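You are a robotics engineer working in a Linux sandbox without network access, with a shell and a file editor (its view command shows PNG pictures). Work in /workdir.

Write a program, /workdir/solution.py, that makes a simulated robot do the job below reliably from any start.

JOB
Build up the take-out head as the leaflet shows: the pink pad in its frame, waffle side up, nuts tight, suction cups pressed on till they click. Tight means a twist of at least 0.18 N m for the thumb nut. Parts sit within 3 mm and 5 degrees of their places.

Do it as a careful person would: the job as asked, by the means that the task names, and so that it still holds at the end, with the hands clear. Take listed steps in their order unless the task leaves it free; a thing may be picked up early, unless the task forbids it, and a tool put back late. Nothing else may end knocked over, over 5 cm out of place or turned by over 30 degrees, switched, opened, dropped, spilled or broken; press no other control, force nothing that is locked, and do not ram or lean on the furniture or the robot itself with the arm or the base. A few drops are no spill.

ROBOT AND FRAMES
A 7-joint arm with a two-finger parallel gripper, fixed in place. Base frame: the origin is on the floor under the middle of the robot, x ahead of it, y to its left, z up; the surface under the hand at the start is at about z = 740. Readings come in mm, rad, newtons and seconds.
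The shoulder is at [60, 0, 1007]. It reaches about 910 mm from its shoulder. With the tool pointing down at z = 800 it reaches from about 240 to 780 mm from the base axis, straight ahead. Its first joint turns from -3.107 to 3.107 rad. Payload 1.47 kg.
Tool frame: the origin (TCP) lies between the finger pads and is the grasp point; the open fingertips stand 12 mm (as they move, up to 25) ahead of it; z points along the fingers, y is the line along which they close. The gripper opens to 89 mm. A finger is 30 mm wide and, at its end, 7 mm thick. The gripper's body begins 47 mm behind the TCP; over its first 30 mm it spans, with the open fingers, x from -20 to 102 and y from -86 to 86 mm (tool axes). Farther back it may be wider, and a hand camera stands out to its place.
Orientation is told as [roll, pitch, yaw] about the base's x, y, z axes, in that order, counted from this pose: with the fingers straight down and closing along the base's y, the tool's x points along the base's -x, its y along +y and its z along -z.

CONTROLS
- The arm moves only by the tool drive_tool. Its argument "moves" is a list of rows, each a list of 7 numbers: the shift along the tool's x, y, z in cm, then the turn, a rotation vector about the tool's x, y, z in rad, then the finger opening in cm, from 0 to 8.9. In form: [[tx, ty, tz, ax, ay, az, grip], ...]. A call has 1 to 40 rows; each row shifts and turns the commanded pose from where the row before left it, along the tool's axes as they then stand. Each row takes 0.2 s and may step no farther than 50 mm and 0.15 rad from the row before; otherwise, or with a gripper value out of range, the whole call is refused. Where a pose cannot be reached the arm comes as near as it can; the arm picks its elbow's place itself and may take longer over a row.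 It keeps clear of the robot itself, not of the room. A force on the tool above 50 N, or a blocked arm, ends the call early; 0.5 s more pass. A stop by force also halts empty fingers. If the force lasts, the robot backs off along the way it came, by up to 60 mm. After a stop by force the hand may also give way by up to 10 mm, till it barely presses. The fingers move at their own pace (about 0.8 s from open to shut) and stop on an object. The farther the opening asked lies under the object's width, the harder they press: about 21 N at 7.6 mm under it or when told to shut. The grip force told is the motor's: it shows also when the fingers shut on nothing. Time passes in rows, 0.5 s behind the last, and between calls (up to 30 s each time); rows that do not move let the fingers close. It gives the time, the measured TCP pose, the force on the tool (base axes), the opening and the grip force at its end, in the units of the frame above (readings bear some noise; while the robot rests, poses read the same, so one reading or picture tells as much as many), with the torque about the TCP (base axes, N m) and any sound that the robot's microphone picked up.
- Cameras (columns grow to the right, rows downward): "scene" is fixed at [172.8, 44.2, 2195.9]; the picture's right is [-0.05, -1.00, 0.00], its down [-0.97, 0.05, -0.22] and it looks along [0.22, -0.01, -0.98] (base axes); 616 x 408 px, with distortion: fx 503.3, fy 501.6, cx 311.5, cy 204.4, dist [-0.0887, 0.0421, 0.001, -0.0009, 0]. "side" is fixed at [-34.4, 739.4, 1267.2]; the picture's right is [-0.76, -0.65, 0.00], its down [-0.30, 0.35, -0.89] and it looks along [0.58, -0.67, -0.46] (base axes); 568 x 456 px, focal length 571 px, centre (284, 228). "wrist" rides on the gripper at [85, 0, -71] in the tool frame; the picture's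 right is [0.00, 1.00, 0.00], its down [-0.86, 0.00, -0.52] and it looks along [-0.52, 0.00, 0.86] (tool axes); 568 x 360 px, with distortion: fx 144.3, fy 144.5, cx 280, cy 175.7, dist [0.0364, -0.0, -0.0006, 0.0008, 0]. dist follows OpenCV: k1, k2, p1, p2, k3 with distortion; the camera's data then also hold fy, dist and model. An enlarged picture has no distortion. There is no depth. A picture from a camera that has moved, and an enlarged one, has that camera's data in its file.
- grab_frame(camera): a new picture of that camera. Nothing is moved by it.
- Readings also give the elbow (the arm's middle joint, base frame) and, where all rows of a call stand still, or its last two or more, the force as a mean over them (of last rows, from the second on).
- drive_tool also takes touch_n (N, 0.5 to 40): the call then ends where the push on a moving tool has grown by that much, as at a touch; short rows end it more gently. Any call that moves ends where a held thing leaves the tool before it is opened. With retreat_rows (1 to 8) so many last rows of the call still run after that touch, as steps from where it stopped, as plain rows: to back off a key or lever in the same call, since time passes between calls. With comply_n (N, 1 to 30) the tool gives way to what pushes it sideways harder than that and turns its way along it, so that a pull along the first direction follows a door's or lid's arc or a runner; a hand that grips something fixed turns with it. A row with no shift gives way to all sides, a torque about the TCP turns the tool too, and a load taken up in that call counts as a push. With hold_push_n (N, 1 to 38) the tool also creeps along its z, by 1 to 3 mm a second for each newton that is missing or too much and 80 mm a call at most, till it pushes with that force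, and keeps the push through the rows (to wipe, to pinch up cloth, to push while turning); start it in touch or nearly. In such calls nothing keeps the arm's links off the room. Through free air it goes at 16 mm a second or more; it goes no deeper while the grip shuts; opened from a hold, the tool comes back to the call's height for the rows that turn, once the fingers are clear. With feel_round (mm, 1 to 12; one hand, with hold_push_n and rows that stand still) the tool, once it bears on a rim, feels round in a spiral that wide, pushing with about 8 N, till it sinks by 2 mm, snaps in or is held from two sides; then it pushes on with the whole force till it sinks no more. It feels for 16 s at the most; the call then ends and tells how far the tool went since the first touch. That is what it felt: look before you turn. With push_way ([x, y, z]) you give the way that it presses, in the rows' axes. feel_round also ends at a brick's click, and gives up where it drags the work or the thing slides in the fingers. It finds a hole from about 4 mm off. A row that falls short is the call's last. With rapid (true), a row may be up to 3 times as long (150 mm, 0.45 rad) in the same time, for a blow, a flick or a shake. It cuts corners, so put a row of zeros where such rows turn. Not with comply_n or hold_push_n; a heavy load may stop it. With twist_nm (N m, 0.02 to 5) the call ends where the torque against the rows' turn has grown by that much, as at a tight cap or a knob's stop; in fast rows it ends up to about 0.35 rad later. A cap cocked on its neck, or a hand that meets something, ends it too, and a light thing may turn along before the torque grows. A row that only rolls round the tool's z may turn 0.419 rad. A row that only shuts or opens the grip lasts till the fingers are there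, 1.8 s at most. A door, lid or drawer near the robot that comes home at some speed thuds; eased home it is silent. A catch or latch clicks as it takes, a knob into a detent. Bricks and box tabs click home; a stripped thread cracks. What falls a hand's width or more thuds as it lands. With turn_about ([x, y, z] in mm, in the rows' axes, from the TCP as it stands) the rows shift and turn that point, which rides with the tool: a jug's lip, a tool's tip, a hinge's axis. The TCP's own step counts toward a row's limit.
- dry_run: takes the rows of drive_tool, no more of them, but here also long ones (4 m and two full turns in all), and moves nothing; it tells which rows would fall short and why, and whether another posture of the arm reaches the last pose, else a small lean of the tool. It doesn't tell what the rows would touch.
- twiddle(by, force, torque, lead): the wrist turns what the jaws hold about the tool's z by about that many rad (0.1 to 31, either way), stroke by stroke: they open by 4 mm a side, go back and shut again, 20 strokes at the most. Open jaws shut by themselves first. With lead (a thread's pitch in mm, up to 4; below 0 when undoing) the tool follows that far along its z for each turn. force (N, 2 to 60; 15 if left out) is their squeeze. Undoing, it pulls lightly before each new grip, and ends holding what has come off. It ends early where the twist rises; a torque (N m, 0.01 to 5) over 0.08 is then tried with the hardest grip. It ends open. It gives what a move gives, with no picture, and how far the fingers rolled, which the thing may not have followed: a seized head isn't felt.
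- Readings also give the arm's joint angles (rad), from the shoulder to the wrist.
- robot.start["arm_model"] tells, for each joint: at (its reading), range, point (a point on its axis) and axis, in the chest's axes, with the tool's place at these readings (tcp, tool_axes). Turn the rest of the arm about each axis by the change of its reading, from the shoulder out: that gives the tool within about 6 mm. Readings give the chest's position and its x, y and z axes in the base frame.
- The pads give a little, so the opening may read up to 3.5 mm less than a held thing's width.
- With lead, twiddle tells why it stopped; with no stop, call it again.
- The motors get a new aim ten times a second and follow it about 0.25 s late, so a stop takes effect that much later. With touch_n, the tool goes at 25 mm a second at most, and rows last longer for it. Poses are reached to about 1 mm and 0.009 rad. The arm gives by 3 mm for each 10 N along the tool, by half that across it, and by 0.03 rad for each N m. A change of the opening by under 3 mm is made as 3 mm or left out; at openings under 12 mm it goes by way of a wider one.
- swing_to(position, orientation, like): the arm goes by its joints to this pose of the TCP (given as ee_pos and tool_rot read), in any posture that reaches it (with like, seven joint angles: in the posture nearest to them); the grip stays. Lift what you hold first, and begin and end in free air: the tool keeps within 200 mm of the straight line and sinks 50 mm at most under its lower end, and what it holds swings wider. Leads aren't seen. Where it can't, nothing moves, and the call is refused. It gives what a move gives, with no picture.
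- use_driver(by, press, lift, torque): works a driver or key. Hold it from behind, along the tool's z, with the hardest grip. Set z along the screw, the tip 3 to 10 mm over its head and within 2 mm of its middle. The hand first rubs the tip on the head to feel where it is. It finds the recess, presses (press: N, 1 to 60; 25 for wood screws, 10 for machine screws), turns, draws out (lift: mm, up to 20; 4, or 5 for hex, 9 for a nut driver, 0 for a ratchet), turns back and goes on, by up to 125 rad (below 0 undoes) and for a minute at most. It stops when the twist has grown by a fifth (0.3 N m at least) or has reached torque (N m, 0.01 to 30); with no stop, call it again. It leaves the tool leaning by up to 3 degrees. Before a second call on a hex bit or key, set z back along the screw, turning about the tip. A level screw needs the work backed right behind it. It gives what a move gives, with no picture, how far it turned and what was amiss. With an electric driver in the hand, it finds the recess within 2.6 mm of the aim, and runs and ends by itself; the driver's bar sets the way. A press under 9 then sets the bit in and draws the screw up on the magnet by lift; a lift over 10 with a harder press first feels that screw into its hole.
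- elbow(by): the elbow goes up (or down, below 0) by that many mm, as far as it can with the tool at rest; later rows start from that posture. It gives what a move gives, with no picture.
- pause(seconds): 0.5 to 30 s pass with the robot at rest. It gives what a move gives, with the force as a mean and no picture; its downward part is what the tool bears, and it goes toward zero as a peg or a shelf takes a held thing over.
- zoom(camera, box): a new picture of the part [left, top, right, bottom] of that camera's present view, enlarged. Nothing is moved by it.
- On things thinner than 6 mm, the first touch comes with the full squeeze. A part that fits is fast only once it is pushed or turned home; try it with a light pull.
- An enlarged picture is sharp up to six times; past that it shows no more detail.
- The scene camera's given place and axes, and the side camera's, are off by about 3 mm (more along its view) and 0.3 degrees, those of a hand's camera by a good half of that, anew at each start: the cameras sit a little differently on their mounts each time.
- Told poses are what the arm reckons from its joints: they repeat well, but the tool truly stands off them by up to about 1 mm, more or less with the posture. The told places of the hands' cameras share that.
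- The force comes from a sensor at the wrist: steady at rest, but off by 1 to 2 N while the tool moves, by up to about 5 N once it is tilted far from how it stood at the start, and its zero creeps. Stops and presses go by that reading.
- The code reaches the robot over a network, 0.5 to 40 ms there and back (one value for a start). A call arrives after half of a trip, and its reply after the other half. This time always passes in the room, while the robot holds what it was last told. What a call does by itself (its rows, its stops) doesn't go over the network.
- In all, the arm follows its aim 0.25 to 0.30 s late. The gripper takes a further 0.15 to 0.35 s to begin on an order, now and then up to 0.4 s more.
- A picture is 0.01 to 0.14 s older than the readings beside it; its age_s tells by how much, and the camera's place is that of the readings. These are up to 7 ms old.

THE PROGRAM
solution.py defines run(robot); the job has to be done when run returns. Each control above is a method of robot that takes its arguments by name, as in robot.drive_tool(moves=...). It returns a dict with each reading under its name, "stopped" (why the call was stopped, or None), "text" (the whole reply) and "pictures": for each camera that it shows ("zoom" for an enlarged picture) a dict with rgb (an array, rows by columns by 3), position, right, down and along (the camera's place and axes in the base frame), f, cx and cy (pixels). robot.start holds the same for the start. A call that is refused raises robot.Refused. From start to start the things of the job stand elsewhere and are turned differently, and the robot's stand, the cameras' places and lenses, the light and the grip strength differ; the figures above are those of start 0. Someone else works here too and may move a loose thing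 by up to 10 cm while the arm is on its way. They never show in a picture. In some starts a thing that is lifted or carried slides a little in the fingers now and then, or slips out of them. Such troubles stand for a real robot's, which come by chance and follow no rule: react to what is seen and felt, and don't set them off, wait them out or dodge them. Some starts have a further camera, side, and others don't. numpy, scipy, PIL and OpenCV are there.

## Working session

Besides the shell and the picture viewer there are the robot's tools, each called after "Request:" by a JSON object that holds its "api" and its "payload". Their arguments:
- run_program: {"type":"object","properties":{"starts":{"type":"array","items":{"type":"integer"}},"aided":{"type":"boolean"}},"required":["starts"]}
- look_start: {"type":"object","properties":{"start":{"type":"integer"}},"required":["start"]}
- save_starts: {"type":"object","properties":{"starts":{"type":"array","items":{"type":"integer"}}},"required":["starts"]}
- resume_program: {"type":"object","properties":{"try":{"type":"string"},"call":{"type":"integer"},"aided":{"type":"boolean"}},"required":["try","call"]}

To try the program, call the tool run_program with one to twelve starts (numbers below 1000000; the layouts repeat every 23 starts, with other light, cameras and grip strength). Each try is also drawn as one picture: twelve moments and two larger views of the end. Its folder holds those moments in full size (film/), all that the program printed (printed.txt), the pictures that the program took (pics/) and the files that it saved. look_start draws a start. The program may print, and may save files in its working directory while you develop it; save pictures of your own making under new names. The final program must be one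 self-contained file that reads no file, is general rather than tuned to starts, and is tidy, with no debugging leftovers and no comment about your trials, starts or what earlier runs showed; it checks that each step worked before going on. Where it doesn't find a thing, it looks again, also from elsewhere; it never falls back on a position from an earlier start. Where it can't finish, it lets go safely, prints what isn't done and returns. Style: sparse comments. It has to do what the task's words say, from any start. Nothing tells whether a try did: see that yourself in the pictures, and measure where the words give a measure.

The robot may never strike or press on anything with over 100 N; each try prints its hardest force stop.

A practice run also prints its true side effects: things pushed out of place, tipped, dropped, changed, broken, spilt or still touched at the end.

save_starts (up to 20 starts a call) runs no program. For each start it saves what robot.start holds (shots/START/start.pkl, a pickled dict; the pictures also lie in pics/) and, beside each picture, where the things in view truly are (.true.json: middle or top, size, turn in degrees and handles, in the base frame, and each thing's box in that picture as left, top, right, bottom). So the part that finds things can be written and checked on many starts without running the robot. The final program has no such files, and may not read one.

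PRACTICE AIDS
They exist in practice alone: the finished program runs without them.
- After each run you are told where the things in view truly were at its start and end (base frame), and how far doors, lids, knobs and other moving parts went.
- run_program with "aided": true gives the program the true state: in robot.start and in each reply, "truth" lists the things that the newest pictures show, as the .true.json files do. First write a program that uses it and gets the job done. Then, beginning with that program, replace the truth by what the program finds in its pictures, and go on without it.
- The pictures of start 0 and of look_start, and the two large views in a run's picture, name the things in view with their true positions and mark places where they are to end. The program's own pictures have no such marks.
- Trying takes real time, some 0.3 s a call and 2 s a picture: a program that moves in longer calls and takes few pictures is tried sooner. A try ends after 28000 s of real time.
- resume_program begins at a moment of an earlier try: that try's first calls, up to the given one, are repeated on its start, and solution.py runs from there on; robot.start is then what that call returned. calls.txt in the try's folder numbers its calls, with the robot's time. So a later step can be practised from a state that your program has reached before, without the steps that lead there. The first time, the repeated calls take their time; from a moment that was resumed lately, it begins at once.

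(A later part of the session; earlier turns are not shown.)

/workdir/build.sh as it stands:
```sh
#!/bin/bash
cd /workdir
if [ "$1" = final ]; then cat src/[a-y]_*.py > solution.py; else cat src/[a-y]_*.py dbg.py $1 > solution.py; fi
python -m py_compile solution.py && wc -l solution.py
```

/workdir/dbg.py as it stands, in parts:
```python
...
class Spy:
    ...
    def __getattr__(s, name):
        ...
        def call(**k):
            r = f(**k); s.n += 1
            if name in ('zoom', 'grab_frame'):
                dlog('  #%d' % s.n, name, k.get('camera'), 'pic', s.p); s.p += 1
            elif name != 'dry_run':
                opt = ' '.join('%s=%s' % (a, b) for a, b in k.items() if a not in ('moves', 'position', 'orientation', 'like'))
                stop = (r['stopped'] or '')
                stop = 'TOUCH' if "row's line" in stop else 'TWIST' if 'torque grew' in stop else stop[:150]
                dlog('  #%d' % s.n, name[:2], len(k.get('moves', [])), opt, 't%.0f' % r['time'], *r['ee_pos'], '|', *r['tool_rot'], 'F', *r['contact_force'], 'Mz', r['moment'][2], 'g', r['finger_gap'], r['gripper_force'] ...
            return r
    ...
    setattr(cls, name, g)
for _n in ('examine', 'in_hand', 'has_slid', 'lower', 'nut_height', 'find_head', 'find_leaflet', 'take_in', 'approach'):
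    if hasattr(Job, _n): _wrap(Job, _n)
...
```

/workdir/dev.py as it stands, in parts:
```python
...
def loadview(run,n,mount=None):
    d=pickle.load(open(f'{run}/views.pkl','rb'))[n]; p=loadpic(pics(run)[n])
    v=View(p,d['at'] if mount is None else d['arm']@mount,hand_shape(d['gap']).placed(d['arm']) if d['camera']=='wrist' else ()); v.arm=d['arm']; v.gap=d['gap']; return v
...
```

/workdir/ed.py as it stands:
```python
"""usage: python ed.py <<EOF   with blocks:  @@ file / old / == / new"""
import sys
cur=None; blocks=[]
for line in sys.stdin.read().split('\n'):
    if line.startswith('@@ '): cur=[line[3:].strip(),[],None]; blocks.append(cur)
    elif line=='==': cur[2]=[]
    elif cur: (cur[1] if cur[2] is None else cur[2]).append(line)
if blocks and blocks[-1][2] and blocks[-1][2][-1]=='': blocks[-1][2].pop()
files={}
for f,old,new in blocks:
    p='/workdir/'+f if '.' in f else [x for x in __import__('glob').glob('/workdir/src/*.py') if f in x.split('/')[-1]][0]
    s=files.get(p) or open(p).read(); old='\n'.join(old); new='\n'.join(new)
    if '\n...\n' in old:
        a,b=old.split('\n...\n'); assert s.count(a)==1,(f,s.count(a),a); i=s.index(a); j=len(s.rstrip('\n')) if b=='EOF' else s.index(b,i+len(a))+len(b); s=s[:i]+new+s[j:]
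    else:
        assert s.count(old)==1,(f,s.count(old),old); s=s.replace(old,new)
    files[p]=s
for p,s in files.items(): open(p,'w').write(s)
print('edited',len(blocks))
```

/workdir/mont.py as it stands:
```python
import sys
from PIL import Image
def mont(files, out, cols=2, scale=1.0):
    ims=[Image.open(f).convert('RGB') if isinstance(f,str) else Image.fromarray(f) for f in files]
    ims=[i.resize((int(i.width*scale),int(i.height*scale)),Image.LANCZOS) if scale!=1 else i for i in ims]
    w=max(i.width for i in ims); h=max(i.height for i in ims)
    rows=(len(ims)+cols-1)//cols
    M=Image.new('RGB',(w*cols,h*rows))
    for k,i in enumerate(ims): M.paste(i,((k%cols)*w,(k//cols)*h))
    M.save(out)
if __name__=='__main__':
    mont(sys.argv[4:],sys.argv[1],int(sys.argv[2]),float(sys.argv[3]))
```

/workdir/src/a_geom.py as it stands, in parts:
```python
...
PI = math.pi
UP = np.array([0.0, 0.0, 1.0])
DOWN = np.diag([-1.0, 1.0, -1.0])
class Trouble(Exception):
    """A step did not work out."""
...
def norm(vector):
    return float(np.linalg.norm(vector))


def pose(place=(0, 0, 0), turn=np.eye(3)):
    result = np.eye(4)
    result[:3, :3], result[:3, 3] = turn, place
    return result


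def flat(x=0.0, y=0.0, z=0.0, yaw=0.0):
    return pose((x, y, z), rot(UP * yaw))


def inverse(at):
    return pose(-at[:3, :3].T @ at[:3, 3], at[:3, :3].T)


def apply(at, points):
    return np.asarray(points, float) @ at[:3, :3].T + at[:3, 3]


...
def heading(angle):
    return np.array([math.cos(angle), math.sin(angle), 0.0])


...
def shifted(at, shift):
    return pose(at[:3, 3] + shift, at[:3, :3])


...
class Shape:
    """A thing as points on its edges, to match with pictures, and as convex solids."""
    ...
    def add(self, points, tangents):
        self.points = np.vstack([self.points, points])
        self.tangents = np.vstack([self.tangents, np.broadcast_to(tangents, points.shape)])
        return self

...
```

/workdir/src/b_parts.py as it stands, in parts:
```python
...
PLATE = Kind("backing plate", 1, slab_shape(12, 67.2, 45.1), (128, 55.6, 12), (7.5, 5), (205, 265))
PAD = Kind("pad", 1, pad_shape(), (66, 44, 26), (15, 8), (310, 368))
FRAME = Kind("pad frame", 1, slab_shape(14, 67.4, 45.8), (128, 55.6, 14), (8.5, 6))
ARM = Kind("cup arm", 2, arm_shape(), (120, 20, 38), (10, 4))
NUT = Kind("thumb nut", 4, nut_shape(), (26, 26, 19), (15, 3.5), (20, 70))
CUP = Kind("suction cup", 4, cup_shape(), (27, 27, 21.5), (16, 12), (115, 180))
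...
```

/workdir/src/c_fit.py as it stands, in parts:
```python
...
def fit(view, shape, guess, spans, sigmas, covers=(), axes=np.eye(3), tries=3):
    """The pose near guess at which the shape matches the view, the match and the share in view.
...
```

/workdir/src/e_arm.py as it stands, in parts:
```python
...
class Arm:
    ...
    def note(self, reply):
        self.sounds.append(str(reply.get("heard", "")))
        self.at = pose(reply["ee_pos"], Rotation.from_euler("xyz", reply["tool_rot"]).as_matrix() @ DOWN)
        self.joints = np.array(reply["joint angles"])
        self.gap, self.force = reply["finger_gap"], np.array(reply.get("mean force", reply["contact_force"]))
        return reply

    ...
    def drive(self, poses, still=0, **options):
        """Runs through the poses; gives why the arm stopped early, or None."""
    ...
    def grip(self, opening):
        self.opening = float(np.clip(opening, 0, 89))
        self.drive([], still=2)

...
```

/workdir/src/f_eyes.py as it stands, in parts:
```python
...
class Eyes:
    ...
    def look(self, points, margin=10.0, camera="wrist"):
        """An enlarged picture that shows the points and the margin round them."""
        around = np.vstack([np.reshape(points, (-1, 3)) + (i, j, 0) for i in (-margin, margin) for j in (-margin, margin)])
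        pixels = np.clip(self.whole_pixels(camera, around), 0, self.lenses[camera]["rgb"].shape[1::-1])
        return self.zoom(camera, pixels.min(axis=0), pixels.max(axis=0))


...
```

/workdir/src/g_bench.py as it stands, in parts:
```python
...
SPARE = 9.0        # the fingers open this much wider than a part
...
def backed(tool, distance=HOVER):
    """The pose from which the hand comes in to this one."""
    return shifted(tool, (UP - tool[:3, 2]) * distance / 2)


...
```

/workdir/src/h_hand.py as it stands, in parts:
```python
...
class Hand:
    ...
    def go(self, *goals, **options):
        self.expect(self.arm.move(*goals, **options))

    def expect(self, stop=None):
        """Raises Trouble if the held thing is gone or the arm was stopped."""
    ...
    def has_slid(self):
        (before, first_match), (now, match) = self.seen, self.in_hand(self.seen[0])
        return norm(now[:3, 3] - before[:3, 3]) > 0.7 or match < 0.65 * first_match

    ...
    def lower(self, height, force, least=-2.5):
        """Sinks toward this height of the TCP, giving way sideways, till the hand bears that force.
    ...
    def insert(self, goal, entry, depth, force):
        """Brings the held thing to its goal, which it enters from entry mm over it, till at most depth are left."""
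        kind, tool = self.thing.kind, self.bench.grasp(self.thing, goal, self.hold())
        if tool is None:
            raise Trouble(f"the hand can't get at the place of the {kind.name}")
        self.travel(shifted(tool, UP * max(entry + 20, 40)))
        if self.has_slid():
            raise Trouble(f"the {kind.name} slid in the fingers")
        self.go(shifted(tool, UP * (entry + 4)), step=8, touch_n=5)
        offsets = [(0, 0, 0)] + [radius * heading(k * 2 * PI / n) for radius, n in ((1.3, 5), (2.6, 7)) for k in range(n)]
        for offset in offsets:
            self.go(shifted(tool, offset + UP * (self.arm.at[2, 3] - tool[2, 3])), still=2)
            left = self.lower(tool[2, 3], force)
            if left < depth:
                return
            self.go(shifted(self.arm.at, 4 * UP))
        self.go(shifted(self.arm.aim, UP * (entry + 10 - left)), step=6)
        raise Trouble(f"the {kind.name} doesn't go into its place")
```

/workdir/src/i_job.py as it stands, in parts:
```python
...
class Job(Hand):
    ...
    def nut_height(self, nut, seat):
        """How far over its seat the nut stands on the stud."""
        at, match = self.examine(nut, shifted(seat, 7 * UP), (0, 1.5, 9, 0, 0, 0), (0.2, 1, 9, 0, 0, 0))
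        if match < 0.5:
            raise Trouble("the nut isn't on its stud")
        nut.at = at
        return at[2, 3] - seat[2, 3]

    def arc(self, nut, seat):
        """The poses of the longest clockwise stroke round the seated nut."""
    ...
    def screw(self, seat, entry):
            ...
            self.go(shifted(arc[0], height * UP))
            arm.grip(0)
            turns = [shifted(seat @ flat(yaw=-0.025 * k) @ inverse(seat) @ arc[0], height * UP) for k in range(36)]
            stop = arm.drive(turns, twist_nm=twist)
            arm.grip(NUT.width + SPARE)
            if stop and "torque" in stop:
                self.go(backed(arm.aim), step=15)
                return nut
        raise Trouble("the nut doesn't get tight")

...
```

View /workdir/tmp/a.png

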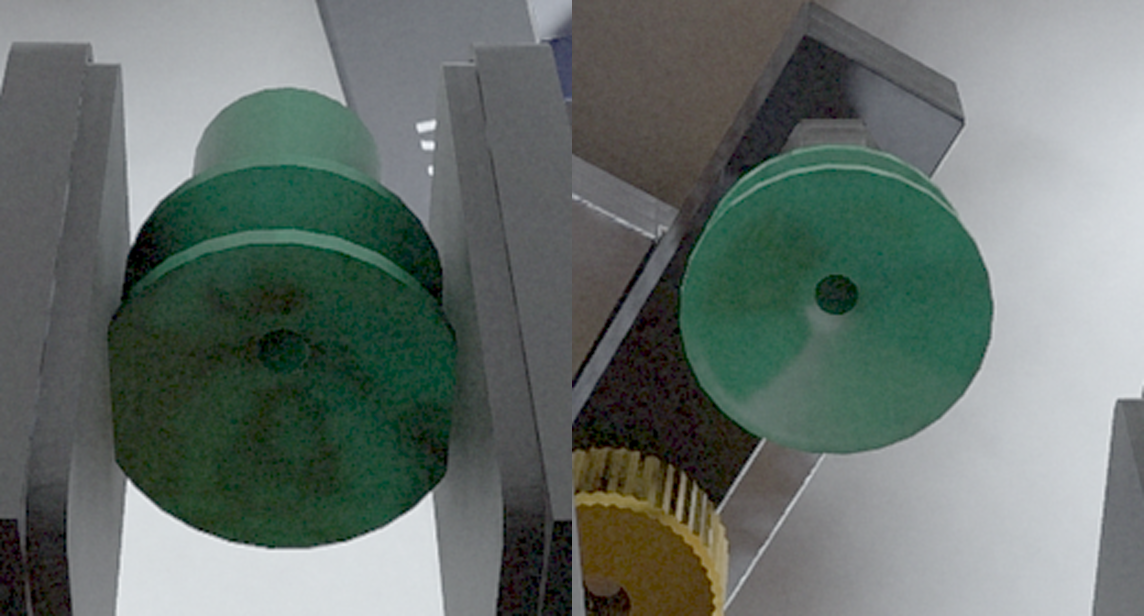

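```bash
cd /workdir && python ed.py <<'E'
@@ geom
    def edges(self, eye):
==
    def scaled(self, factors):
        shape = Shape().add(self.points * factors, self.tangents * factors)
        shape.solids = [(sides / factors, limits) for sides, limits in self.solids]
        return shape

    def edges(self, eye):
@@ parts
KINDS = (PLATE, PAD, NUT, CUP, FRAME, ARM)
==
KINDS = (PLATE, PAD, NUT, CUP, FRAME, ARM)
SQUASHED_CUP = CUP.shape.scaled(np.array([1.02, 0.89, 1]))
@@ e_arm
        self.sounds = []
==
        self.sounds, self.swivel = [], 0.0
@@ e_arm
        self.joints = np.array(reply["joint angles"])
==
        self.joints, self.twist = np.array(reply["joint angles"]), reply["moment"][2]
@@ e_arm
        if abs(self.joints[2]) > 0.2:
            self.note(self.robot.elbow(by=150))
==
        if abs(self.joints[2]) > 0.2 and abs(self.joints[2] - self.swivel) > 0.15:
            self.note(self.robot.elbow(by=150))
            self.swivel = self.joints[2]
@@ hand
    def in_hand(self, guess):
...
        return norm(now[:3, 3] - before[:3, 3]) > 0.7 or match < 0.65 * first_match
==
    def in_hand(self, guess, spans, sigmas):
        """Where the held thing seems to be in the tool's axes, and how well it matches there."""
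        kind, at = self.thing.kind, self.arm.at @ guess
        view, shape = self.eyes.look(apply(at, kind.corners)), SQUASHED_CUP if kind is CUP else kind.shape
        at, match, _ = fit(view, shape, at, spans, sigmas, axes=at[:3, :3])
        return inverse(self.arm.at) @ at, match

    def follow_slide(self):
        """Takes note of how far the held thing has slid in the fingers."""
        before, first_match = self.seen
        now, match = self.in_hand(before, (0, 0.6, 9, 0, 0, 0), (0.15, 0.6, 6, 0, 0.004, 0))
        if match < 0.7 * first_match:
            raise Trouble(f"the {self.thing.kind.name} turned in the fingers")
        slide = (inverse(before) @ now)[2, 3]
        if abs(slide) > 1:
            self.held, self.seen = self.held @ flat(z=slide), (now, first_match)
@@ hand
        self.seen = self.in_hand(held)
==
        self.seen = self.in_hand(held, (3, 0.8, 0, 0, 0, 0), (3, 0.6, 0, 0, 0, 0))
@@ hand
        if self.has_slid():
...
        raise Trouble(f"the {kind.name} doesn't go into its place")
==
        before = self.held
        self.follow_slide()
        tool = tool @ before @ inverse(self.held)
        self.go(shifted(tool, UP * (entry + 4)), step=8, touch_n=5)
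        offsets = [(0, 0, 0)] + [radius * heading(k * 2 * PI / n) for radius, n in ((1.3, 4), (2.6, 6)) for k in range(n)]
        for offset in offsets:
            self.go(shifted(tool, offset + UP * (self.arm.at[2, 3] - tool[2, 3])), still=2)
            left = self.lower(tool[2, 3], force)
            while left > depth and self.rub(tool):
                left = self.lower(tool[2, 3], force)
            if left <= depth:
                return
            self.go(shifted(self.arm.at, 4 * UP))
        self.go(shifted(self.arm.aim, UP * (entry + 10 - left)), step=6)
        raise Trouble(f"the {kind.name} doesn't go into its place")

    def rub(self, tool):
        """Circles with a light push where the held thing has caught; tells whether it sank."""
        caught = self.arm.at[2, 3]
        middle = shifted(tool, UP * (caught - tool[2, 3] - 2))
        for radius in (1.6, 2.8):
            circle = [shifted(middle, radius * heading(k * PI / 4)) for k in range(9)]
            self.expect(self.arm.drive(circle + [middle], still=1))
            if self.arm.at[2, 3] < caught - 0.9:
                return True
        return False
@@ job
        for yaw, height, along in ((0.8, 125, 0), (2.35, 125, 0), (3.9, 125, 0), (5.5, 125, 0), (4.7, 210, 40), (1.6, 210, -40)):
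==
        for yaw, height, along in ((0.8, 125, 60), (2.35, 125, -60), (3.9, 125, 60), (5.5, 125, -60), (4.7, 200, 110), (1.6, 200, -110)):
@@ job
        for stroke in range(math.ceil(2.5 * entry / PITCH * 2 * PI / (step * (len(arc) - 1)))):
...
        raise Trouble("the nut doesn't get tight")
==
        feed = PITCH * step * (len(arc) - 1) / (2 * PI)
        for stroke in range(math.ceil(2.5 * entry / feed)):
            arm.grip(0)
            push = 3.0 if height > 5 else 0.5
            stop = arm.drive([shifted(tool, (height - push) * UP) for tool in arc], twist_nm=0.13)
            arm.grip(NUT.width + SPARE)
            done = int(np.argmax([np.trace(tool[:3, :3].T @ arm.at[:3, :3]) for tool in arc]))
            self.expect(arm.drive([shifted(tool, height * UP) for tool in arc[done::-1]], still=1))
            height = self.nut_height(nut, seat) if stop or stroke % 3 == 2 else max(0, height - feed)
            if height < 1.3 and (stop or stroke % 3 == 2 and height < 0.5) and self.tighten(seat, arc[0]):
                self.go(backed(arm.aim), step=15)
                return nut
        raise Trouble("the nut doesn't get tight")

    def tighten(self, seat, tool):
        """Turns the seated nut on till the fingers slip round it; tells whether the twist was enough."""
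        arm, twists = self.arm, []
        self.go(tool)
        zero = arm.twist
        arm.grip(0)
        for angle in np.arange(6) * 0.15:
            self.expect(arm.drive([seat @ flat(yaw=-angle - 0.05 * k) @ inverse(seat) @ tool for k in (1, 2, 3)]))
            twists.append(arm.twist - zero)
        arm.grip(NUT.width + SPARE)
        self.go(tool)
        return max(twists) >= TIGHT
@@ parts
PITCH = 1.0
==
PITCH = 1.0
TIGHT = 0.19                         # N m
@@ dbg.py
('examine', 'in_hand', 'has_slid', 'lower',
==
('examine', 'in_hand', 'rub', 'tighten', 'lower',
E
./build.sh && python - <<'E'
from dev import *
r='runs/014_start0'
for kind,a,b,h in ((PLATE,17,18,(-.2,24.6,0)),(CUP,110,111,(-.3,28.4,0)),(CUP,102,103,(.4,28.8,0)),(NUT,32,33,(.3,36.3,0)),(NUT,72,73,(0,36.1,0)),(PAD,24,25,(-.3,30.5,0)),(ARM,62,63,(-1,31.2,0)),(ARM,68,69,(.2,31.5,0))):
    s=SQUASHED_CUP if kind is CUP else kind.shape
    v=loadview(r,a); at=v.arm@pose((h[0],0,h[1]),DOWN); at,m,_=fit(v,s,at,(3,.8,0,0,0,0),(3,.6,0,0,0,0),axes=at[:3,:3]); g=inverse(v.arm)@at
    v=loadview(r,b); at=v.arm@g; at2,m2,_=fit(v,s,at,(0,.6,9,0,0,0),(.15,.6,6,0,.004,0),axes=at[:3,:3]); print(kind.name,round(m,2),round(m2,2),(inverse(at)@at2)[:3,3].round(2))
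E
```

```text
edited 12
1497 solution.py
backing plate 0.87 0.91 [-0.22 -0.05 -3.83]
suction cup 0.69 0.7 [0.   0.17 0.72]
suction cup 0.64 0.64 [ 0.   -0.17 -0.08]
thumb nut 0.8 0.7 [-0.02  0.04 -0.09]
thumb nut 0.82 0.83 [-0.05 -0.02  0.05]
pad 0.69 0.69 [0.01 0.02 0.05]
cup arm 0.7 0.68 [-0.02 -0.01  0.78]
cup arm 0.81 0.81 [ 0.02 -0.03  0.83]
```

Request:
{"api": "run_program", "payload": {"starts": [1,2,3,4,5,6,7,8,9,10,11,23]}}

```text
start 1: the program ran to its end; ended at 1272 s after 896 calls; force stops 0; side effects: none; picture: runs/015_start1/film.png
truly, at the start (base frame, mm): backing plate middle [424.0, 230.0, 746.0], turned 35.0 degrees; pink waffle pad middle [592.0, 339.0, 753.0], turned -179.0 degrees; pad frame middle [690.0, 207.0, 747.0], turned -130.0 degrees; cup arm middle [441.0, -62.0, 759.0], turned 69.0 degrees; cup arm middle [499.0, 79.0, 759.0], turned 171.0 degrees; thumb nut middle [595.0, -121.0, 749.0], turned -9.0 degrees; suction cup middle [755.0, 88.0, 751.0], turned -17.0 degrees; thumb nut middle [482.0, -342.0, 749.0], turned 74.0 degrees; suction cup middle [608.0, -403.0, 751.0], turned -38.0 degrees; thumb nut middle [609.0, -187.0, 749.0], turned 69.0 degrees; suction cup middle [479.0, -155.0, 751.0], turned -36.0 degrees; thumb nut middle [733.0, -364.0, 749.0], turned 164.0 degrees; suction cup middle [742.0, -126.0, 751.0], turned -114.0 degrees
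truly, at the end (base frame, mm): backing plate middle [620.0, 20.0, 778.0], turned 90.0 degrees; pink waffle pad middle [620.0, 20.0, 793.0], turned 90.0 degrees; pad frame middle [620.0, 20.0, 791.0], turned -90.0 degrees; cup arm middle [621.0, -88.0, 787.0], turned 90.0 degrees; cup arm middle [621.0, 128.0, 787.0], turned 90.0 degrees; thumb nut middle [620.0, -33.0, 807.0], turned -6.0 degrees; suction cup middle [573.0, 128.0, 809.0], turned -16.0 degrees; thumb nut middle [620.0, -88.0, 791.0], turned 79.0 degrees; suction cup middle [669.0, 128.0, 809.0], turned 8.0 degrees; thumb nut middle [620.0, 73.0, 807.0], turned 41.0 degrees; suction cup middle [573.0, -88.0, 809.0], turned -21.0 degrees; thumb nut middle [620.0, 128.0, 791.0], turned 169.0 degrees; suction cup middle [669.0, -88.0, 809.0], turned -129.0 degrees
suction cup: the arm was stopped: fell short
The take-out head is built.

start 2: the program ran to its end; ended at 1251 s after 876 calls; force stops 0; side effects: none; picture: runs/015_start2/film.png
truly, at the start (base frame, mm): backing plate middle [455.0, 171.0, 746.0], turned -161.0 degrees; pink waffle pad middle [495.0, 274.0, 753.0], turned -8.0 degrees; pad frame middle [645.0, 595.0, 747.0], turned 75.0 degrees; cup arm middle [701.0, 76.0, 759.0], turned -15.0 degrees; cup arm middle [513.0, -49.0, 759.0], turned 0.0 degrees; thumb nut middle [638.0, -200.0, 749.0], turned 99.0 degrees; suction cup middle [778.0, 97.0, 751.0], turned -110.0 degrees; thumb nut middle [668.0, -102.0, 749.0], turned -29.0 degrees; suction cup middle [751.0, -36.0, 751.0], turned 98.0 degrees; thumb nut middle [545.0, 77.0, 749.0], turned 86.0 degrees; suction cup middle [697.0, -207.0, 751.0], turned -62.0 degrees; thumb nut middle [422.0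, 76.0, 749.0], turned -150.0 degrees; suction cup middle [761.0, 162.0, 751.0], turned -155.0 degrees
truly, at the end (base frame, mm): backing plate middle [620.0, 220.0, 778.0], turned -90.0 degrees; pink waffle pad middle [620.0, 220.0, 793.0], turned -90.0 degrees; pad frame middle [620.0, 220.0, 791.0], turned 90.0 degrees; cup arm middle [621.0, 328.0, 787.0], turned -90.0 degrees; cup arm middle [620.0, 112.0, 787.0], turned -90.0 degrees; thumb nut middle [620.0, 328.0, 791.0], turned 116.0 degrees; suction cup middle [668.0, 112.0, 809.0], turned -155.0 degrees; thumb nut middle [620.0, 112.0, 791.0], turned -38.0 degrees; suction cup middle [573.0, 328.0, 809.0], turned 128.0 degrees; thumb nut middle [620.0, 167.0, 807.0], turned 78.0 degrees; suction cup middle [669.0, 327.0, 809.0], turned -47.0 degrees; thumb nut middle [620.0, 273.0, 807.0], turned 157.0 degrees; suction cup middle [572.0, 112.0, 809.0], turned -171.0 degrees
suction cup: the suction cup turned in the fingers
The take-out head is built.

start 3: the program ran to its end; ended at 1200 s after 850 calls; force stops 0; side effects: none; picture: runs/015_start3/film.png
truly, at the start (base frame, mm): backing plate middle [446.0, 336.0, 746.0], turned -161.0 degrees; pink waffle pad middle [732.0, 294.0, 753.0], turned 149.0 degrees; pad frame middle [651.0, 429.0, 747.0], turned -38.0 degrees; cup arm middle [734.0, 83.0, 759.0], turned -99.0 degrees; cup arm middle [352.0, -89.0, 759.0], turned -47.0 degrees; thumb nut middle [439.0, 97.0, 749.0], turned -42.0 degrees; suction cup middle [564.0, 32.0, 751.0], turned -123.0 degrees; thumb nut middle [545.0, 130.0, 749.0], turned -15.0 degrees; suction cup middle [562.0, -123.0, 751.0], turned -11.0 degrees; thumb nut middle [500.0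, 235.0, 749.0], turned 3.0 degrees; suction cup middle [708.0, -111.0, 751.0], turned -34.0 degrees; thumb nut middle [530.0, -184.0, 749.0], turned 19.0 degrees; suction cup middle [722.0, -5.0, 751.0], turned -164.0 degrees
truly, at the end (base frame, mm): backing plate middle [620.0, 220.0, 778.0], turned -90.0 degrees; pink waffle pad middle [620.0, 220.0, 793.0], turned 90.0 degrees; pad frame middle [620.0, 220.0, 791.0], turned 90.0 degrees; cup arm middle [621.0, 328.0, 787.0], turned -90.0 degrees; cup arm middle [620.0, 112.0, 787.0], turned -90.0 degrees; thumb nut middle [620.0, 112.0, 791.0], turned -47.0 degrees; suction cup middle [572.0, 112.0, 809.0], turned -123.0 degrees; thumb nut middle [620.0, 167.0, 807.0], turned -23.0 degrees; suction cup middle [573.0, 328.0, 809.0], turned 34.0 degrees; thumb nut middle [620.0, 273.0, 807.0], turned -65.0 degrees; suction cup middle [669.0, 328.0, 809.0], turned -19.0 degrees; thumb nut middle [620.0, 328.0, 791.0], turned 39.0 degrees; suction cup middle [668.0, 112.0, 809.0], turned -149.0 degrees
pad frame: the pad frame wasn't where it had been
nut on an arm: the thumb nut turned in the fingers
The take-out head is built.

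start 4: the program ran to its end; ended at 1280 s after 906 calls; force stops 0; side effects: none; picture: runs/015_start4/film.png
truly, at the start (base frame, mm): backing plate middle [401.0, 457.0, 746.0], turned -27.0 degrees; pink waffle pad middle [749.0, 298.0, 753.0], turned -110.0 degrees; pad frame middle [604.0, 584.0, 747.0], turned 78.0 degrees; cup arm middle [510.0, 186.0, 759.0], turned -116.0 degrees; cup arm middle [554.0, 108.0, 759.0], turned 95.0 degrees; thumb nut middle [579.0, 20.0, 749.0], turned -172.0 degrees; suction cup middle [656.0, -69.0, 751.0], turned -120.0 degrees; thumb nut middle [527.0, -46.0, 749.0], turned -132.0 degrees; suction cup middle [510.0, 53.0, 751.0], turned 31.0 degrees; thumb nut middle [675.0, 170.0, 749.0], turned -152.0 degrees; suction cup middle [388.0, 219.0, 751.0], turned -1.0 degrees; thumb nut middle [610.0, -217.0, 749.0], turned 27.0 degrees; suction cup middle [664.0, -123.0, 751.0], turned -19.0 degrees
truly, at the end (base frame, mm): backing plate middle [620.0, 270.0, 778.0], turned -90.0 degrees; pink waffle pad middle [620.0, 270.0, 793.0], turned -90.0 degrees; pad frame middle [621.0, 270.0, 791.0], turned 90.0 degrees; cup arm middle [621.0, 378.0, 787.0], turned -90.0 degrees; cup arm middle [620.0, 162.0, 787.0], turned 90.0 degrees; thumb nut middle [620.0, 323.0, 807.0], turned 146.0 degrees; suction cup middle [668.0, 162.0, 809.0], turned -89.0 degrees; thumb nut middle [620.0, 162.0, 791.0], turned -113.0 degrees; suction cup middle [573.0, 378.0, 809.0], turned 62.0 degrees; thumb nut middle [620.0, 217.0, 807.0], turned 88.0 degrees; suction cup middle [572.0, 162.0, 809.0], turned -45.0 degrees; thumb nut middle [620.0, 378.0, 791.0], turned 74.0 degrees; suction cup middle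 [669.0, 378.0, 809.0], turned 86.0 degrees
nut on an arm: the thumb nut turned in the fingers
nut on an arm: the thumb nut wasn't where it had been
The take-out head is built.

start 5: the program ran to its end; ended at 1355 s after 942 calls; force stops 0; side effects: none; picture: runs/015_start5/film.png
truly, at the start (base frame, mm): backing plate middle [445.0, 442.0, 746.0], turned 73.0 degrees; pink waffle pad middle [592.0, 539.0, 753.0], turned 165.0 degrees; pad frame middle [435.0, 606.0, 747.0], turned -137.0 degrees; cup arm middle [488.0, 279.0, 759.0], turned -141.0 degrees; cup arm middle [834.0, 34.0, 759.0], turned -34.0 degrees; thumb nut middle [546.0, 3.0, 749.0], turned -81.0 degrees; suction cup middle [773.0, -58.0, 751.0], turned -38.0 degrees; thumb nut middle [726.0, 64.0, 749.0], turned 88.0 degrees; suction cup middle [609.0, 174.0, 751.0], turned -125.0 degrees; thumb nut middle [479.0, 113.0, 749.0], turned -62.0 degrees; suction cup middle [499.0, -141.0, 751.0], turned 12.0 degrees; thumb nut middle [548.0, -163.0, 749.0], turned -174.0 degrees; suction cup middle [646.0, 109.0, 751.0], turned 90.0 degrees
truly, at the end (base frame, mm): backing plate middle [620.0, 320.0, 778.0], turned 90.0 degrees; pink waffle pad middle [621.0, 320.0, 793.0], turned -90.0 degrees; pad frame middle [621.0, 320.0, 791.0], turned -90.0 degrees; cup arm middle [621.0, 212.0, 787.0], turned -90.0 degrees; cup arm middle [620.0, 428.0, 787.0], turned -90.0 degrees; thumb nut middle [620.0, 212.0, 791.0], turned -89.0 degrees; suction cup middle [572.0, 428.0, 809.0], turned 5.0 degrees; thumb nut middle [620.0, 267.0, 807.0], turned 90.0 degrees; suction cup middle [573.0, 212.0, 809.0], turned -141.0 degrees; thumb nut middle [620.0, 373.0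, 807.0], turned -12.0 degrees; suction cup middle [433.0, 406.0, 751.0], turned -16.0 degrees; thumb nut middle [620.0, 428.0, 791.0], turned -153.0 degrees; suction cup middle [669.0, 211.0, 809.0], turned 74.0 degrees
backing plate: the backing plate wasn't where it had been
suction cup: the arm was stopped: fell short
suction cup: the arm was stopped: fell short
suction cup: the arm was stopped: fell short
suction cup: the arm was stopped: fell short
suction cup: the suction cup slipped out of the fingers
suction cup: the suction cup wasn't where it had been
suction cup: the suction cup wasn't where it had been
suction cup: the suction cup wasn't where it had been
suction cup: the suction cup wasn't where it had been
Not done: suction cup, and the steps after it.

start 6: the program ran to its end; ended at 1257 s after 888 calls; force stops 0; side effects: none; picture: runs/015_start6/film.png
truly, at the start (base frame, mm): backing plate middle [462.0, 198.0, 746.0], turned 67.0 degrees; pink waffle pad middle [687.0, 316.0, 753.0], turned -46.0 degrees; pad frame middle [480.0, 453.0, 747.0], turned -84.0 degrees; cup arm middle [550.0, -106.0, 759.0], turned 76.0 degrees; cup arm middle [601.0, -232.0, 759.0], turned -169.0 degrees; thumb nut middle [742.0, 58.0, 749.0], turned 71.0 degrees; suction cup middle [721.0, -57.0, 751.0], turned 65.0 degrees; thumb nut middle [387.0, -232.0, 749.0], turned 15.0 degrees; suction cup middle [577.0, 23.0, 751.0], turned -151.0 degrees; thumb nut middle [662.0, 33.0, 749.0], turned 157.0 degrees; suction cup middle [721.0, -134.0, 751.0], turned 102.0 degrees; thumb nut middle [467.0, -235.0, 749.0], turned 104.0 degrees; suction cup middle [674.0, -239.0, 751.0], turned 12.0 degrees
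truly, at the end (base frame, mm): backing plate middle [620.0, 170.0, 778.0], turned 90.0 degrees; pink waffle pad middle [621.0, 170.0, 793.0], turned -90.0 degrees; pad frame middle [620.0, 170.0, 791.0], turned -90.0 degrees; cup arm middle [621.0, 62.0, 787.0], turned 90.0 degrees; cup arm middle [621.0, 278.0, 787.0], turned -90.0 degrees; thumb nut middle [620.0, 223.0, 807.0], turned 33.0 degrees; suction cup middle [669.0, 61.0, 809.0], turned 51.0 degrees; thumb nut middle [620.0, 278.0, 791.0], turned 54.0 degrees; suction cup middle [573.0, 62.0, 809.0], turned -151.0 degrees; thumb nut middle [620.0, 117.0, 807.0], turned 87.0 degrees; suction cup middle [669.0, 278.0, 809.0], turned 118.0 degrees; thumb nut middle [620.0, 62.0, 791.0], turned 126.0 degrees; suction cup middle [573.0, 278.0, 809.0], turned 57.0 degrees
nut on an arm: the thumb nut turned in the fingers
The take-out head is built.

start 7: the program ran to its end; ended at 1367 s after 958 calls; force stops 0; side effects: none; picture: runs/015_start7/film.png
truly, at the start (base frame, mm): backing plate middle [594.0, 333.0, 746.0], turned -100.0 degrees; pink waffle pad middle [494.0, 307.0, 753.0], turned -105.0 degrees; pad frame middle [815.0, 377.0, 747.0], turned 10.0 degrees; cup arm middle [549.0, -40.0, 759.0], turned -95.0 degrees; cup arm middle [490.0, -205.0, 759.0], turned -93.0 degrees; thumb nut middle [500.0, 180.0, 749.0], turned -107.0 degrees; suction cup middle [579.0, -312.0, 751.0], turned -58.0 degrees; thumb nut middle [538.0, 22.0, 749.0], turned -113.0 degrees; suction cup middle [491.0, -132.0, 751.0], turned 13.0 degrees; thumb nut middle [434.0, 14.0, 749.0], turned 146.0 degrees; suction cup middle [767.0, -140.0, 751.0], turned 14.0 degrees; thumb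 nut middle [571.0, -122.0, 749.0], turned -19.0 degrees; suction cup middle [763.0, -261.0, 751.0], turned 77.0 degrees
truly, at the end (base frame, mm): backing plate middle [620.0, 120.0, 778.0], turned -90.0 degrees; pink waffle pad middle [620.0, 120.0, 793.0], turned -90.0 degrees; pad frame middle [620.0, 121.0, 791.0], turned -90.0 degrees; cup arm middle [620.0, 12.0, 787.0], turned -90.0 degrees; cup arm middle [620.0, 228.0, 787.0], turned -90.0 degrees; thumb nut middle [620.0, 67.0, 807.0], turned -137.0 degrees; suction cup middle [668.0, 228.0, 809.0], turned -12.0 degrees; thumb nut middle [620.0, 228.0, 791.0], turned -137.0 degrees; suction cup middle [572.0, 12.0, 809.0], turned 12.0 degrees; thumb nut middle [620.0, 173.0, 807.0], turned 113.0 degrees; suction cup middle [668.0, 12.0, 809.0], turned 29.0 degrees; thumb nut middle [620.0, 12.0, 791.0], turned -24.0 degrees; suction cup middle [572.0, 228.0, 809.0], turned 146.0 degrees
nut on the frame: the fingers missed the thumb nut
room for the arms: the thumb nut wasn't where it had been
nut on an arm: the thumb nut turned in the fingers
The take-out head is built.

start 8: the program ran to its end; ended at 1146 s after 783 calls; force stops 0; side effects: none; picture: runs/015_start8/film.png
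truly, at the start (base frame, mm): backing plate middle [732.0, 271.0, 746.0], turned -72.0 degrees; pink waffle pad middle [507.0, 362.0, 753.0], turned 176.0 degrees; pad frame middle [606.0, 534.0, 747.0], turned -105.0 degrees; cup arm middle [607.0, -275.0, 759.0], turned -58.0 degrees; cup arm middle [424.0, 265.0, 759.0], turned -2.0 degrees; thumb nut middle [428.0, -246.0, 749.0], turned 158.0 degrees; suction cup middle [652.0, 32.0, 751.0], turned -149.0 degrees; thumb nut middle [772.0, -52.0, 749.0], turned 39.0 degrees; suction cup middle [530.0, -139.0, 751.0], turned 67.0 degrees; thumb nut middle [557.0, 87.0, 749.0], turned 70.0 degrees; suction cup middle [525.0, -55.0, 751.0], turned 25.0 degrees; thumb nut middle [691.0, -139.0, 749.0], turned -140.0 degrees; suction cup middle [653.0, -78.0, 751.0], turned 150.0 degrees
truly, at the end (base frame, mm): backing plate middle [620.0, 220.0, 778.0], turned -90.0 degrees; pink waffle pad middle [620.0, 220.0, 793.0], turned 90.0 degrees; pad frame middle [620.0, 220.0, 791.0], turned -90.0 degrees; cup arm middle [621.0, 328.0, 787.0], turned -90.0 degrees; cup arm middle [621.0, 112.0, 787.0], turned -90.0 degrees; thumb nut middle [620.0, 328.0, 791.0], turned -164.0 degrees; suction cup middle [573.0, 112.0, 809.0], turned -164.0 degrees; thumb nut middle [620.0, 273.0, 807.0], turned -2.0 degrees; suction cup middle [669.0, 328.0, 809.0], turned 112.0 degrees; thumb nut middle [620.0, 167.0, 807.0], turned 88.0 degrees; suction cup middle [573.0, 328.0, 809.0], turned 55.0 degrees; thumb nut middle [620.0, 112.0, 791.0], turned -140.0 degrees; suction cup middle [669.0, 112.0, 809.0], turned 165.0 degrees
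The take-out head is built.

start 9: the program ran to its end; ended at 1327 s after 914 calls; force stops 0; side effects: none; picture: runs/015_start9/film.png
truly, at the start (base frame, mm): backing plate middle [494.0, 436.0, 746.0], turned 134.0 degrees; pink waffle pad middle [632.0, 393.0, 753.0], turned 75.0 degrees; pad frame middle [783.0, 438.0, 747.0], turned 39.0 degrees; cup arm middle [582.0, -156.0, 759.0], turned 93.0 degrees; cup arm middle [776.0, -183.0, 759.0], turned -171.0 degrees; thumb nut middle [743.0, 27.0, 749.0], turned 118.0 degrees; suction cup middle [750.0, 277.0, 751.0], turned 7.0 degrees; thumb nut middle [689.0, -127.0, 749.0], turned -148.0 degrees; suction cup middle [745.0, 132.0, 751.0], turned 29.0 degrees; thumb nut middle [423.0, -154.0, 749.0], turned -62.0 degrees; suction cup middle [470.0, -239.0, 751.0], turned 81.0 degrees; thumb nut middle [439.0, -44.0, 749.0], turned 14.0 degrees; suction cup middle [568.0, 95.0, 751.0], turned -160.0 degrees
truly, at the end (base frame, mm): backing plate middle [670.0, 170.0, 778.0], turned 90.0 degrees; pink waffle pad middle [670.0, 170.0, 793.0], turned 90.0 degrees; pad frame middle [670.0, 170.0, 791.0], turned 90.0 degrees; cup arm middle [670.0, 62.0, 787.0], turned 90.0 degrees; cup arm middle [671.0, 278.0, 787.0], turned -90.0 degrees; thumb nut middle [670.0, 117.0, 807.0], turned 111.0 degrees; suction cup middle [719.0, 278.0, 809.0], turned -67.0 degrees; thumb nut middle [670.0, 223.0, 807.0], turned -177.0 degrees; suction cup middle [718.0, 62.0, 809.0], turned 27.0 degrees; thumb nut middle [670.0, 278.0, 791.0], turned -47.0 degrees; suction cup middle [623.0, 278.0, 809.0], turned 140.0 degrees; thumb nut middle [670.0, 62.0, 791.0], turned -2.0 degrees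; suction cup middle [622.0, 62.0, 809.0], turned -175.0 degrees
backing plate: the backing plate slipped out of the fingers
backing plate: the backing plate wasn't where it had been
nut on the frame: the thumb nut turned in the fingers
nut on the frame: the thumb nut slipped out of the fingers
cup arm: the cup arm slipped out of the fingers
cup arm: the cup arm wasn't where it had been
cup arm: the hand can't get at the place of the cup arm
The take-out head is built.

start 10: the program ran to its end; ended at 134 s after 84 calls; force stops 0; side effects: none; picture: runs/015_start10/film.png
truly, at the start (base frame, mm): backing plate middle [561.0, 110.0, 746.0], turned -76.0 degrees; pink waffle pad middle [405.0, 52.0, 753.0], turned -76.0 degrees; pad frame middle [688.0, 199.0, 747.0], turned -178.0 degrees; cup arm middle [674.0, -255.0, 759.0], turned -98.0 degrees; cup arm middle [790.0, -451.0, 759.0], turned 54.0 degrees; thumb nut middle [382.0, -209.0, 749.0], turned 125.0 degrees; suction cup middle [759.0, -5.0, 751.0], turned -114.0 degrees; thumb nut middle [702.0, -340.0, 749.0], turned 108.0 degrees; suction cup middle [556.0, -175.0, 751.0], turned -77.0 degrees; thumb nut middle [412.0, -432.0, 749.0], turned 132.0 degrees; suction cup middle [584.0, -419.0, 751.0], turned -12.0 degrees; thumb nut middle [439.0, -150.0, 749.0], turned 14.0 degrees; suction cup middle [488.0, -313.0, 751.0], turned -13.0 degrees
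truly, at the end (base frame, mm): backing plate middle [619.0, -81.0, 778.0], turned -90.0 degrees; pink waffle pad middle [412.0, -100.0, 762.0], turned -51.0 degrees; pad frame middle [688.0, 199.0, 747.0], turned -178.0 degrees; cup arm middle [674.0, -255.0, 759.0], turned -98.0 degrees; cup arm middle [790.0, -451.0, 759.0], turned 54.0 degrees; thumb nut middle [382.0, -209.0, 749.0], turned 125.0 degrees; suction cup middle [759.0, -5.0, 751.0], turned -114.0 degrees; thumb nut middle [702.0, -340.0, 749.0], turned 108.0 degrees; suction cup middle [556.0, -175.0, 751.0], turned -77.0 degrees; thumb nut middle [412.0, -432.0, 749.0], turned 132.0 degrees; suction cup middle [584.0, -419.0, 751.0], turned -12.0 degrees; thumb nut middle [439.0, -150.0, 749.0], turned 14.0 degrees; suction cup middle [488.0, -313.0, 751.0], turned -13.0 degrees
pad: the pad slipped out of the fingers
pad: the hand can't get at the pad
pad: the hand can't get at the pad
pad: the hand can't get at the pad
pad: the hand can't get at the pad
pad: the hand can't get at the pad
pad: the hand can't get at the pad
pad: the hand can't get at the pad
Not done: pad, and the steps after it.

start 11: the program ran to its end; ended at 1198 s after 871 calls; force stops 0; side effects: none; picture: runs/015_start11/film.png
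truly, at the start (base frame, mm): backing plate middle [724.0, 263.0, 746.0], turned -78.0 degrees; pink waffle pad middle [533.0, 363.0, 753.0], turned 164.0 degrees; pad frame middle [639.0, 495.0, 747.0], turned -128.0 degrees; cup arm middle [454.0, -253.0, 759.0], turned -152.0 degrees; cup arm middle [514.0, 246.0, 759.0], turned 46.0 degrees; thumb nut middle [659.0, 98.0, 749.0], turned -111.0 degrees; suction cup middle [584.0, -47.0, 751.0], turned 12.0 degrees; thumb nut middle [568.0, -282.0, 749.0], turned 179.0 degrees; suction cup middle [491.0, 150.0, 751.0], turned -106.0 degrees; thumb nut middle [716.0, -96.0, 749.0], turned 125.0 degrees; suction cup middle [609.0, 23.0, 751.0], turned -100.0 degrees; thumb nut middle [473.0, 103.0, 749.0], turned 105.0 degrees; suction cup middle [418.0, -72.0, 751.0], turned 72.0 degrees
truly, at the end (base frame, mm): backing plate middle [620.0, 220.0, 778.0], turned -90.0 degrees; pink waffle pad middle [620.0, 220.0, 793.0], turned 90.0 degrees; pad frame middle [620.0, 220.0, 791.0], turned -90.0 degrees; cup arm middle [620.0, 328.0, 787.0], turned -90.0 degrees; cup arm middle [620.0, 112.0, 787.0], turned -90.0 degrees; thumb nut middle [620.0, 167.0, 807.0], turned 165.0 degrees; suction cup middle [668.0, 328.0, 809.0], turned 27.0 degrees; thumb nut middle [620.0, 328.0, 791.0], turned -143.0 degrees; suction cup middle [572.0, 112.0, 809.0], turned -136.0 degrees; thumb nut middle [620.0, 112.0, 791.0], turned 117.0 degrees; suction cup middle [668.0, 112.0, 809.0], turned -84.0 degrees; thumb nut middle [620.0, 273.0, 807.0], turned 64.0 degrees; suction cup middle [572.0, 328.0, 809.0], turned 118.0 degrees
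The take-out head is built.

start 23: the program ran to its end; ended at 1240 s after 860 calls; force stops 0; side effects: none; picture: runs/015_start23/film.png
truly, at the start (base frame, mm): backing plate middle [369.0, 247.0, 746.0], turned 30.0 degrees; pink waffle pad middle [527.0, 234.0, 753.0], turned -27.0 degrees; pad frame middle [651.0, 389.0, 747.0], turned 108.0 degrees; cup arm middle [459.0, 24.0, 759.0], turned 163.0 degrees; cup arm middle [843.0, -218.0, 759.0], turned 175.0 degrees; thumb nut middle [552.0, -314.0, 749.0], turned 105.0 degrees; suction cup middle [732.0, 96.0, 751.0], turned 1.0 degrees; thumb nut middle [493.0, -106.0, 749.0], turned -20.0 degrees; suction cup middle [642.0, -158.0, 751.0], turned -175.0 degrees; thumb nut middle [510.0, -208.0, 749.0], turned 112.0 degrees; suction cup middle [320.0, -74.0, 751.0], turned -172.0 degrees; thumb nut middle [571.0, -401.0, 749.0], turned 73.0 degrees; suction cup middle [749.0, -274.0, 751.0], turned 73.0 degrees
truly, at the end (base frame, mm): backing plate middle [620.0, 20.0, 778.0], turned -90.0 degrees; pink waffle pad middle [621.0, 20.0, 793.0], turned -90.0 degrees; pad frame middle [621.0, 20.0, 791.0], turned 90.0 degrees; cup arm middle [620.0, -88.0, 787.0], turned 90.0 degrees; cup arm middle [620.0, 128.0, 787.0], turned 90.0 degrees; thumb nut middle [620.0, -88.0, 791.0], turned 111.0 degrees; suction cup middle [729.0, 128.0, 751.0], turned 72.0 degrees; thumb nut middle [620.0, -33.0, 807.0], turned -33.0 degrees; suction cup middle [572.0, -88.0, 809.0], turned -175.0 degrees; thumb nut middle [620.0, 73.0, 807.0], turned 99.0 degrees; suction cup middle [572.0, 128.0, 809.0], turned -142.0 degrees; thumb nut middle [620.0, 128.0, 791.0], turned 95.0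 degrees; suction cup middle [668.0, -88.0, 809.0], turned 88.0 degrees
suction cup: the suction cup slipped out of the fingers
suction cup: the suction cup wasn't where it had been
suction cup: the suction cup wasn't where it had been
suction cup: the suction cup wasn't where it had been
suction cup: the suction cup wasn't where it had been
suction cup: the suction cup wasn't where it had been
suction cup: the suction cup wasn't where it had been
suction cup: the suction cup wasn't where it had been
Not done: suction cup, and the steps after it.
```

```bash
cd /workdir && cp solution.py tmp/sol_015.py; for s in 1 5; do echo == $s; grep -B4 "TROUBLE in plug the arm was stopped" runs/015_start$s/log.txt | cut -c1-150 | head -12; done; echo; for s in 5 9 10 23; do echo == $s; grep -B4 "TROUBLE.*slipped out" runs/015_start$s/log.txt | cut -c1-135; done
```

```text
== 1
  #739 dr 3  t1086 667.8 -89.7 826.4 | 0.01 -0.0 -1.57 F -2.5 -1.4 9.0 Mz 0.01 g 26.5 27.7 q3 0.26  HEARD snap
  #740 dr 3  t1087 667.8 -89.7 826.4 | 0.01 -0.0 -1.57 F -1.3 -1.3 10.6 Mz 0.0 g 26.5 27.5 q3 0.26  
  #741 dr 3  t1088 667.8 -89.7 826.4 | 0.01 -0.0 -1.57 F -1.4 -0.3 12.0 Mz -0.02 g 26.5 28.1 q3 0.26  
  #742 dr 5  t1090 667.8 -89.7 826.4 | 0.01 -0.0 -1.57 F -1.2 -0.7 11.9 Mz -0.01 g 26.5 28.6 q3 0.26  
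TROUBLE in plug the arm was stopped: fell short
== 5
  #632 dr 3  t971 667.9 211.8 826.2 | 0.0 0.0 -1.31 F -0.1 -0.7 6.4 Mz 0.02 g 26.5 28.1 q3 0.3  
  #633 dr 3  t972 667.9 211.8 826.2 | 0.0 0.0 -1.31 F -1.7 -1.4 9.3 Mz 0.03 g 26.5 28.2 q3 0.3  
  #634 dr 3  t973 667.9 211.8 826.2 | 0.0 0.0 -1.31 F 0.0 -0.5 9.9 Mz 0.02 g 26.5 27.6 q3 0.3  
  #635 dr 5  t974 667.9 211.8 826.2 | 0.0 0.0 -1.31 F 0.1 -0.5 9.9 Mz 0.02 g 26.5 27.9 q3 0.3  
TROUBLE in plug the arm was stopped: fell short
--
  #779 dr 3  t1149 664.8 427.7 826.0 | 0.0 0.17 -2.62 F -1.3 -1.7 8.0 Mz 0.02 g 26.0 28.0 q3 0.16  
  #780 dr 3  t1150 664.7 427.6 826.0 | 0.0 0.17 -2.62 F -0.8 -1.0 9.2 Mz 0.02 g 26.0 27.5 q3 0.16  
  #781 dr 3  t1152 664.7 427.6 825.9 | 0.0 0.18 -2.62 F -1.4 -1.4 10.3 Mz 0.01 g 26.0 28.2 q3 0.16  
  #782 dr 5  t1153 664.7 427.6 825.9 | 0.0 0.18 -2.62 F -1.3 -1.4 10.4 Mz 0.02 g 26.0 27.9 q3 0.16  
TROUBLE in plug the arm was stopped: fell short
--

== 5
  #854 dr 5  t1251 661.4 427.1 853.1 | -0.01 0.17 -2.88 F 0.0 -0.1 -0.1 Mz 0.0 g 26.0 27.8 q3 0.11  HEARD pop
SET_DOWN
  #855 dr 8  t1254 457.8 419.4 884.2 | 0.0 0.17 -2.62 F 0.3 -0.2 0.1 Mz 0.01 g 26.0 28.0 q3 0.21  
  #856 dr 6  t1255 457.6 419.1 804.2 | 0.0 0.17 -2.62 F 0.3 -0.2 0.0 Mz 0.02 g 0.0 22.7 q3 0.18 stopped in row 6: the held thing left t
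TROUBLE in recover the suction cup slipped out of the fingers
== 9
IN_HAND [-0.5 0.0 24.0 y-3.142 l0.002] -> ([-0.6 -0.0 24.0 y-3.142 l0.002] 0.94)
  #44 dr 3  t72 493.4 436.1 803.3 | 0.0 0.0 2.33 F 0.0 -0.3 -1.1 Mz 0.01 g 56.0 27.8 q3 -0.08  
INSERT [670.1 170.2 772.2 y1.568 l0.000] 40.8 1.6 6.0
  #45 dr 13  t73 501.1 426.0 885.3 | -0.0 -0.01 2.29 F 0.0 0.3 0.6 Mz 0.0 g 0.0 16.9 q3 -0.1 stopped in row 4: the held thing left the 
TROUBLE in lay the backing plate slipped out of the fingers
--
  #144 dr 1  t212 669.9 117.1 874.4 | 0.0 -0.0 -1.58 F -0.4 0.1 -0.4 Mz 0.0 g 25.2 28.2 q3 -0.1  
SET_DOWN
  #145 dr 6  t214 519.8 119.4 885.9 | -0.0 -0.0 -1.57 F 0.3 0.2 0.1 Mz 0.0 g 25.2 28.3 q3 -0.07  
  #146 dr 5  t215 520.8 119.9 819.9 | -0.01 -0.0 -1.57 F 0.1 0.2 0.5 Mz 0.01 g 0.0 21.4 q3 -0.06 stopped in row 3: the held thing left 
TROUBLE in recover the thumb nut slipped out of the fingers
--
IN_HAND [-0.0 0.0 31.5 y-0.000 l0.004] -> ([-0.1 -0.1 31.5 y0.000 l0.004] 0.7)
  #391 dr 3  t599 581.9 -155.5 811.1 | 0.0 0.0 -3.09 F -0.5 -0.1 -0.3 Mz 0.0 g 20.0 27.7 q3 -0.24  
INSERT [669.9 62.2 768.3 y3.139 l0.000] 28.5 1.6 6.0
  #392 dr 11  t601 630.0 -36.9 885.6 | 0.0 0.0 -3.1 F -0.4 -0.3 1.2 Mz 0.0 g 0.0 22.8 q3 -0.18 stopped in row 8: the held thing left th
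TROUBLE in lay the cup arm slipped out of the fingers
== 10
IN_HAND [0.1 0.0 30.7 y-3.142 l0.004] -> ([0.1 0.3 30.7 y-3.142 l0.004] 0.62)
  #64 dr 3  t97 405.3 52.1 810.9 | -0.01 -0.0 1.82 F -0.1 0.0 -0.8 Mz 0.01 g 42.3 26.8 q3 0.15  
INSERT [619.1 -80.5 780.6 y1.570 l0.000] 5 1.6 6.0
  #65 dr 11  t100 603.3 -70.9 883.9 | 0.0 0.0 1.58 F -0.1 0.0 0.3 Mz 0.0 g 21.5 1.6 q3 0.01 stopped in row 11: the held thing left the 
TROUBLE in lay the pad slipped out of the fingers
== 23
IN_HAND [0.3 0.0 28.5 y0.000 l0.004] -> ([0.1 -0.4 28.5 y-0.000 l0.004] 0.64)
  #788 dr 3  t1157 731.7 96.4 808.5 | 0.0 -0.0 -2.88 F 0.3 0.5 0.3 Mz 0.0 g 22.0 28.2 q3 0.34  
INSERT [667.9 128.2 798.4 y0.000 l0.000] 8.0 4.0 12.0
  #789 dr 6  t1158 667.2 126.9 884.1 | 0.0 0.0 -2.88 F 0.3 -0.1 0.3 Mz 0.02 g 0.0 22.3 q3 0.42 stopped in row 6: the held thing left th
TROUBLE in plug the suction cup slipped out of the fingers
```

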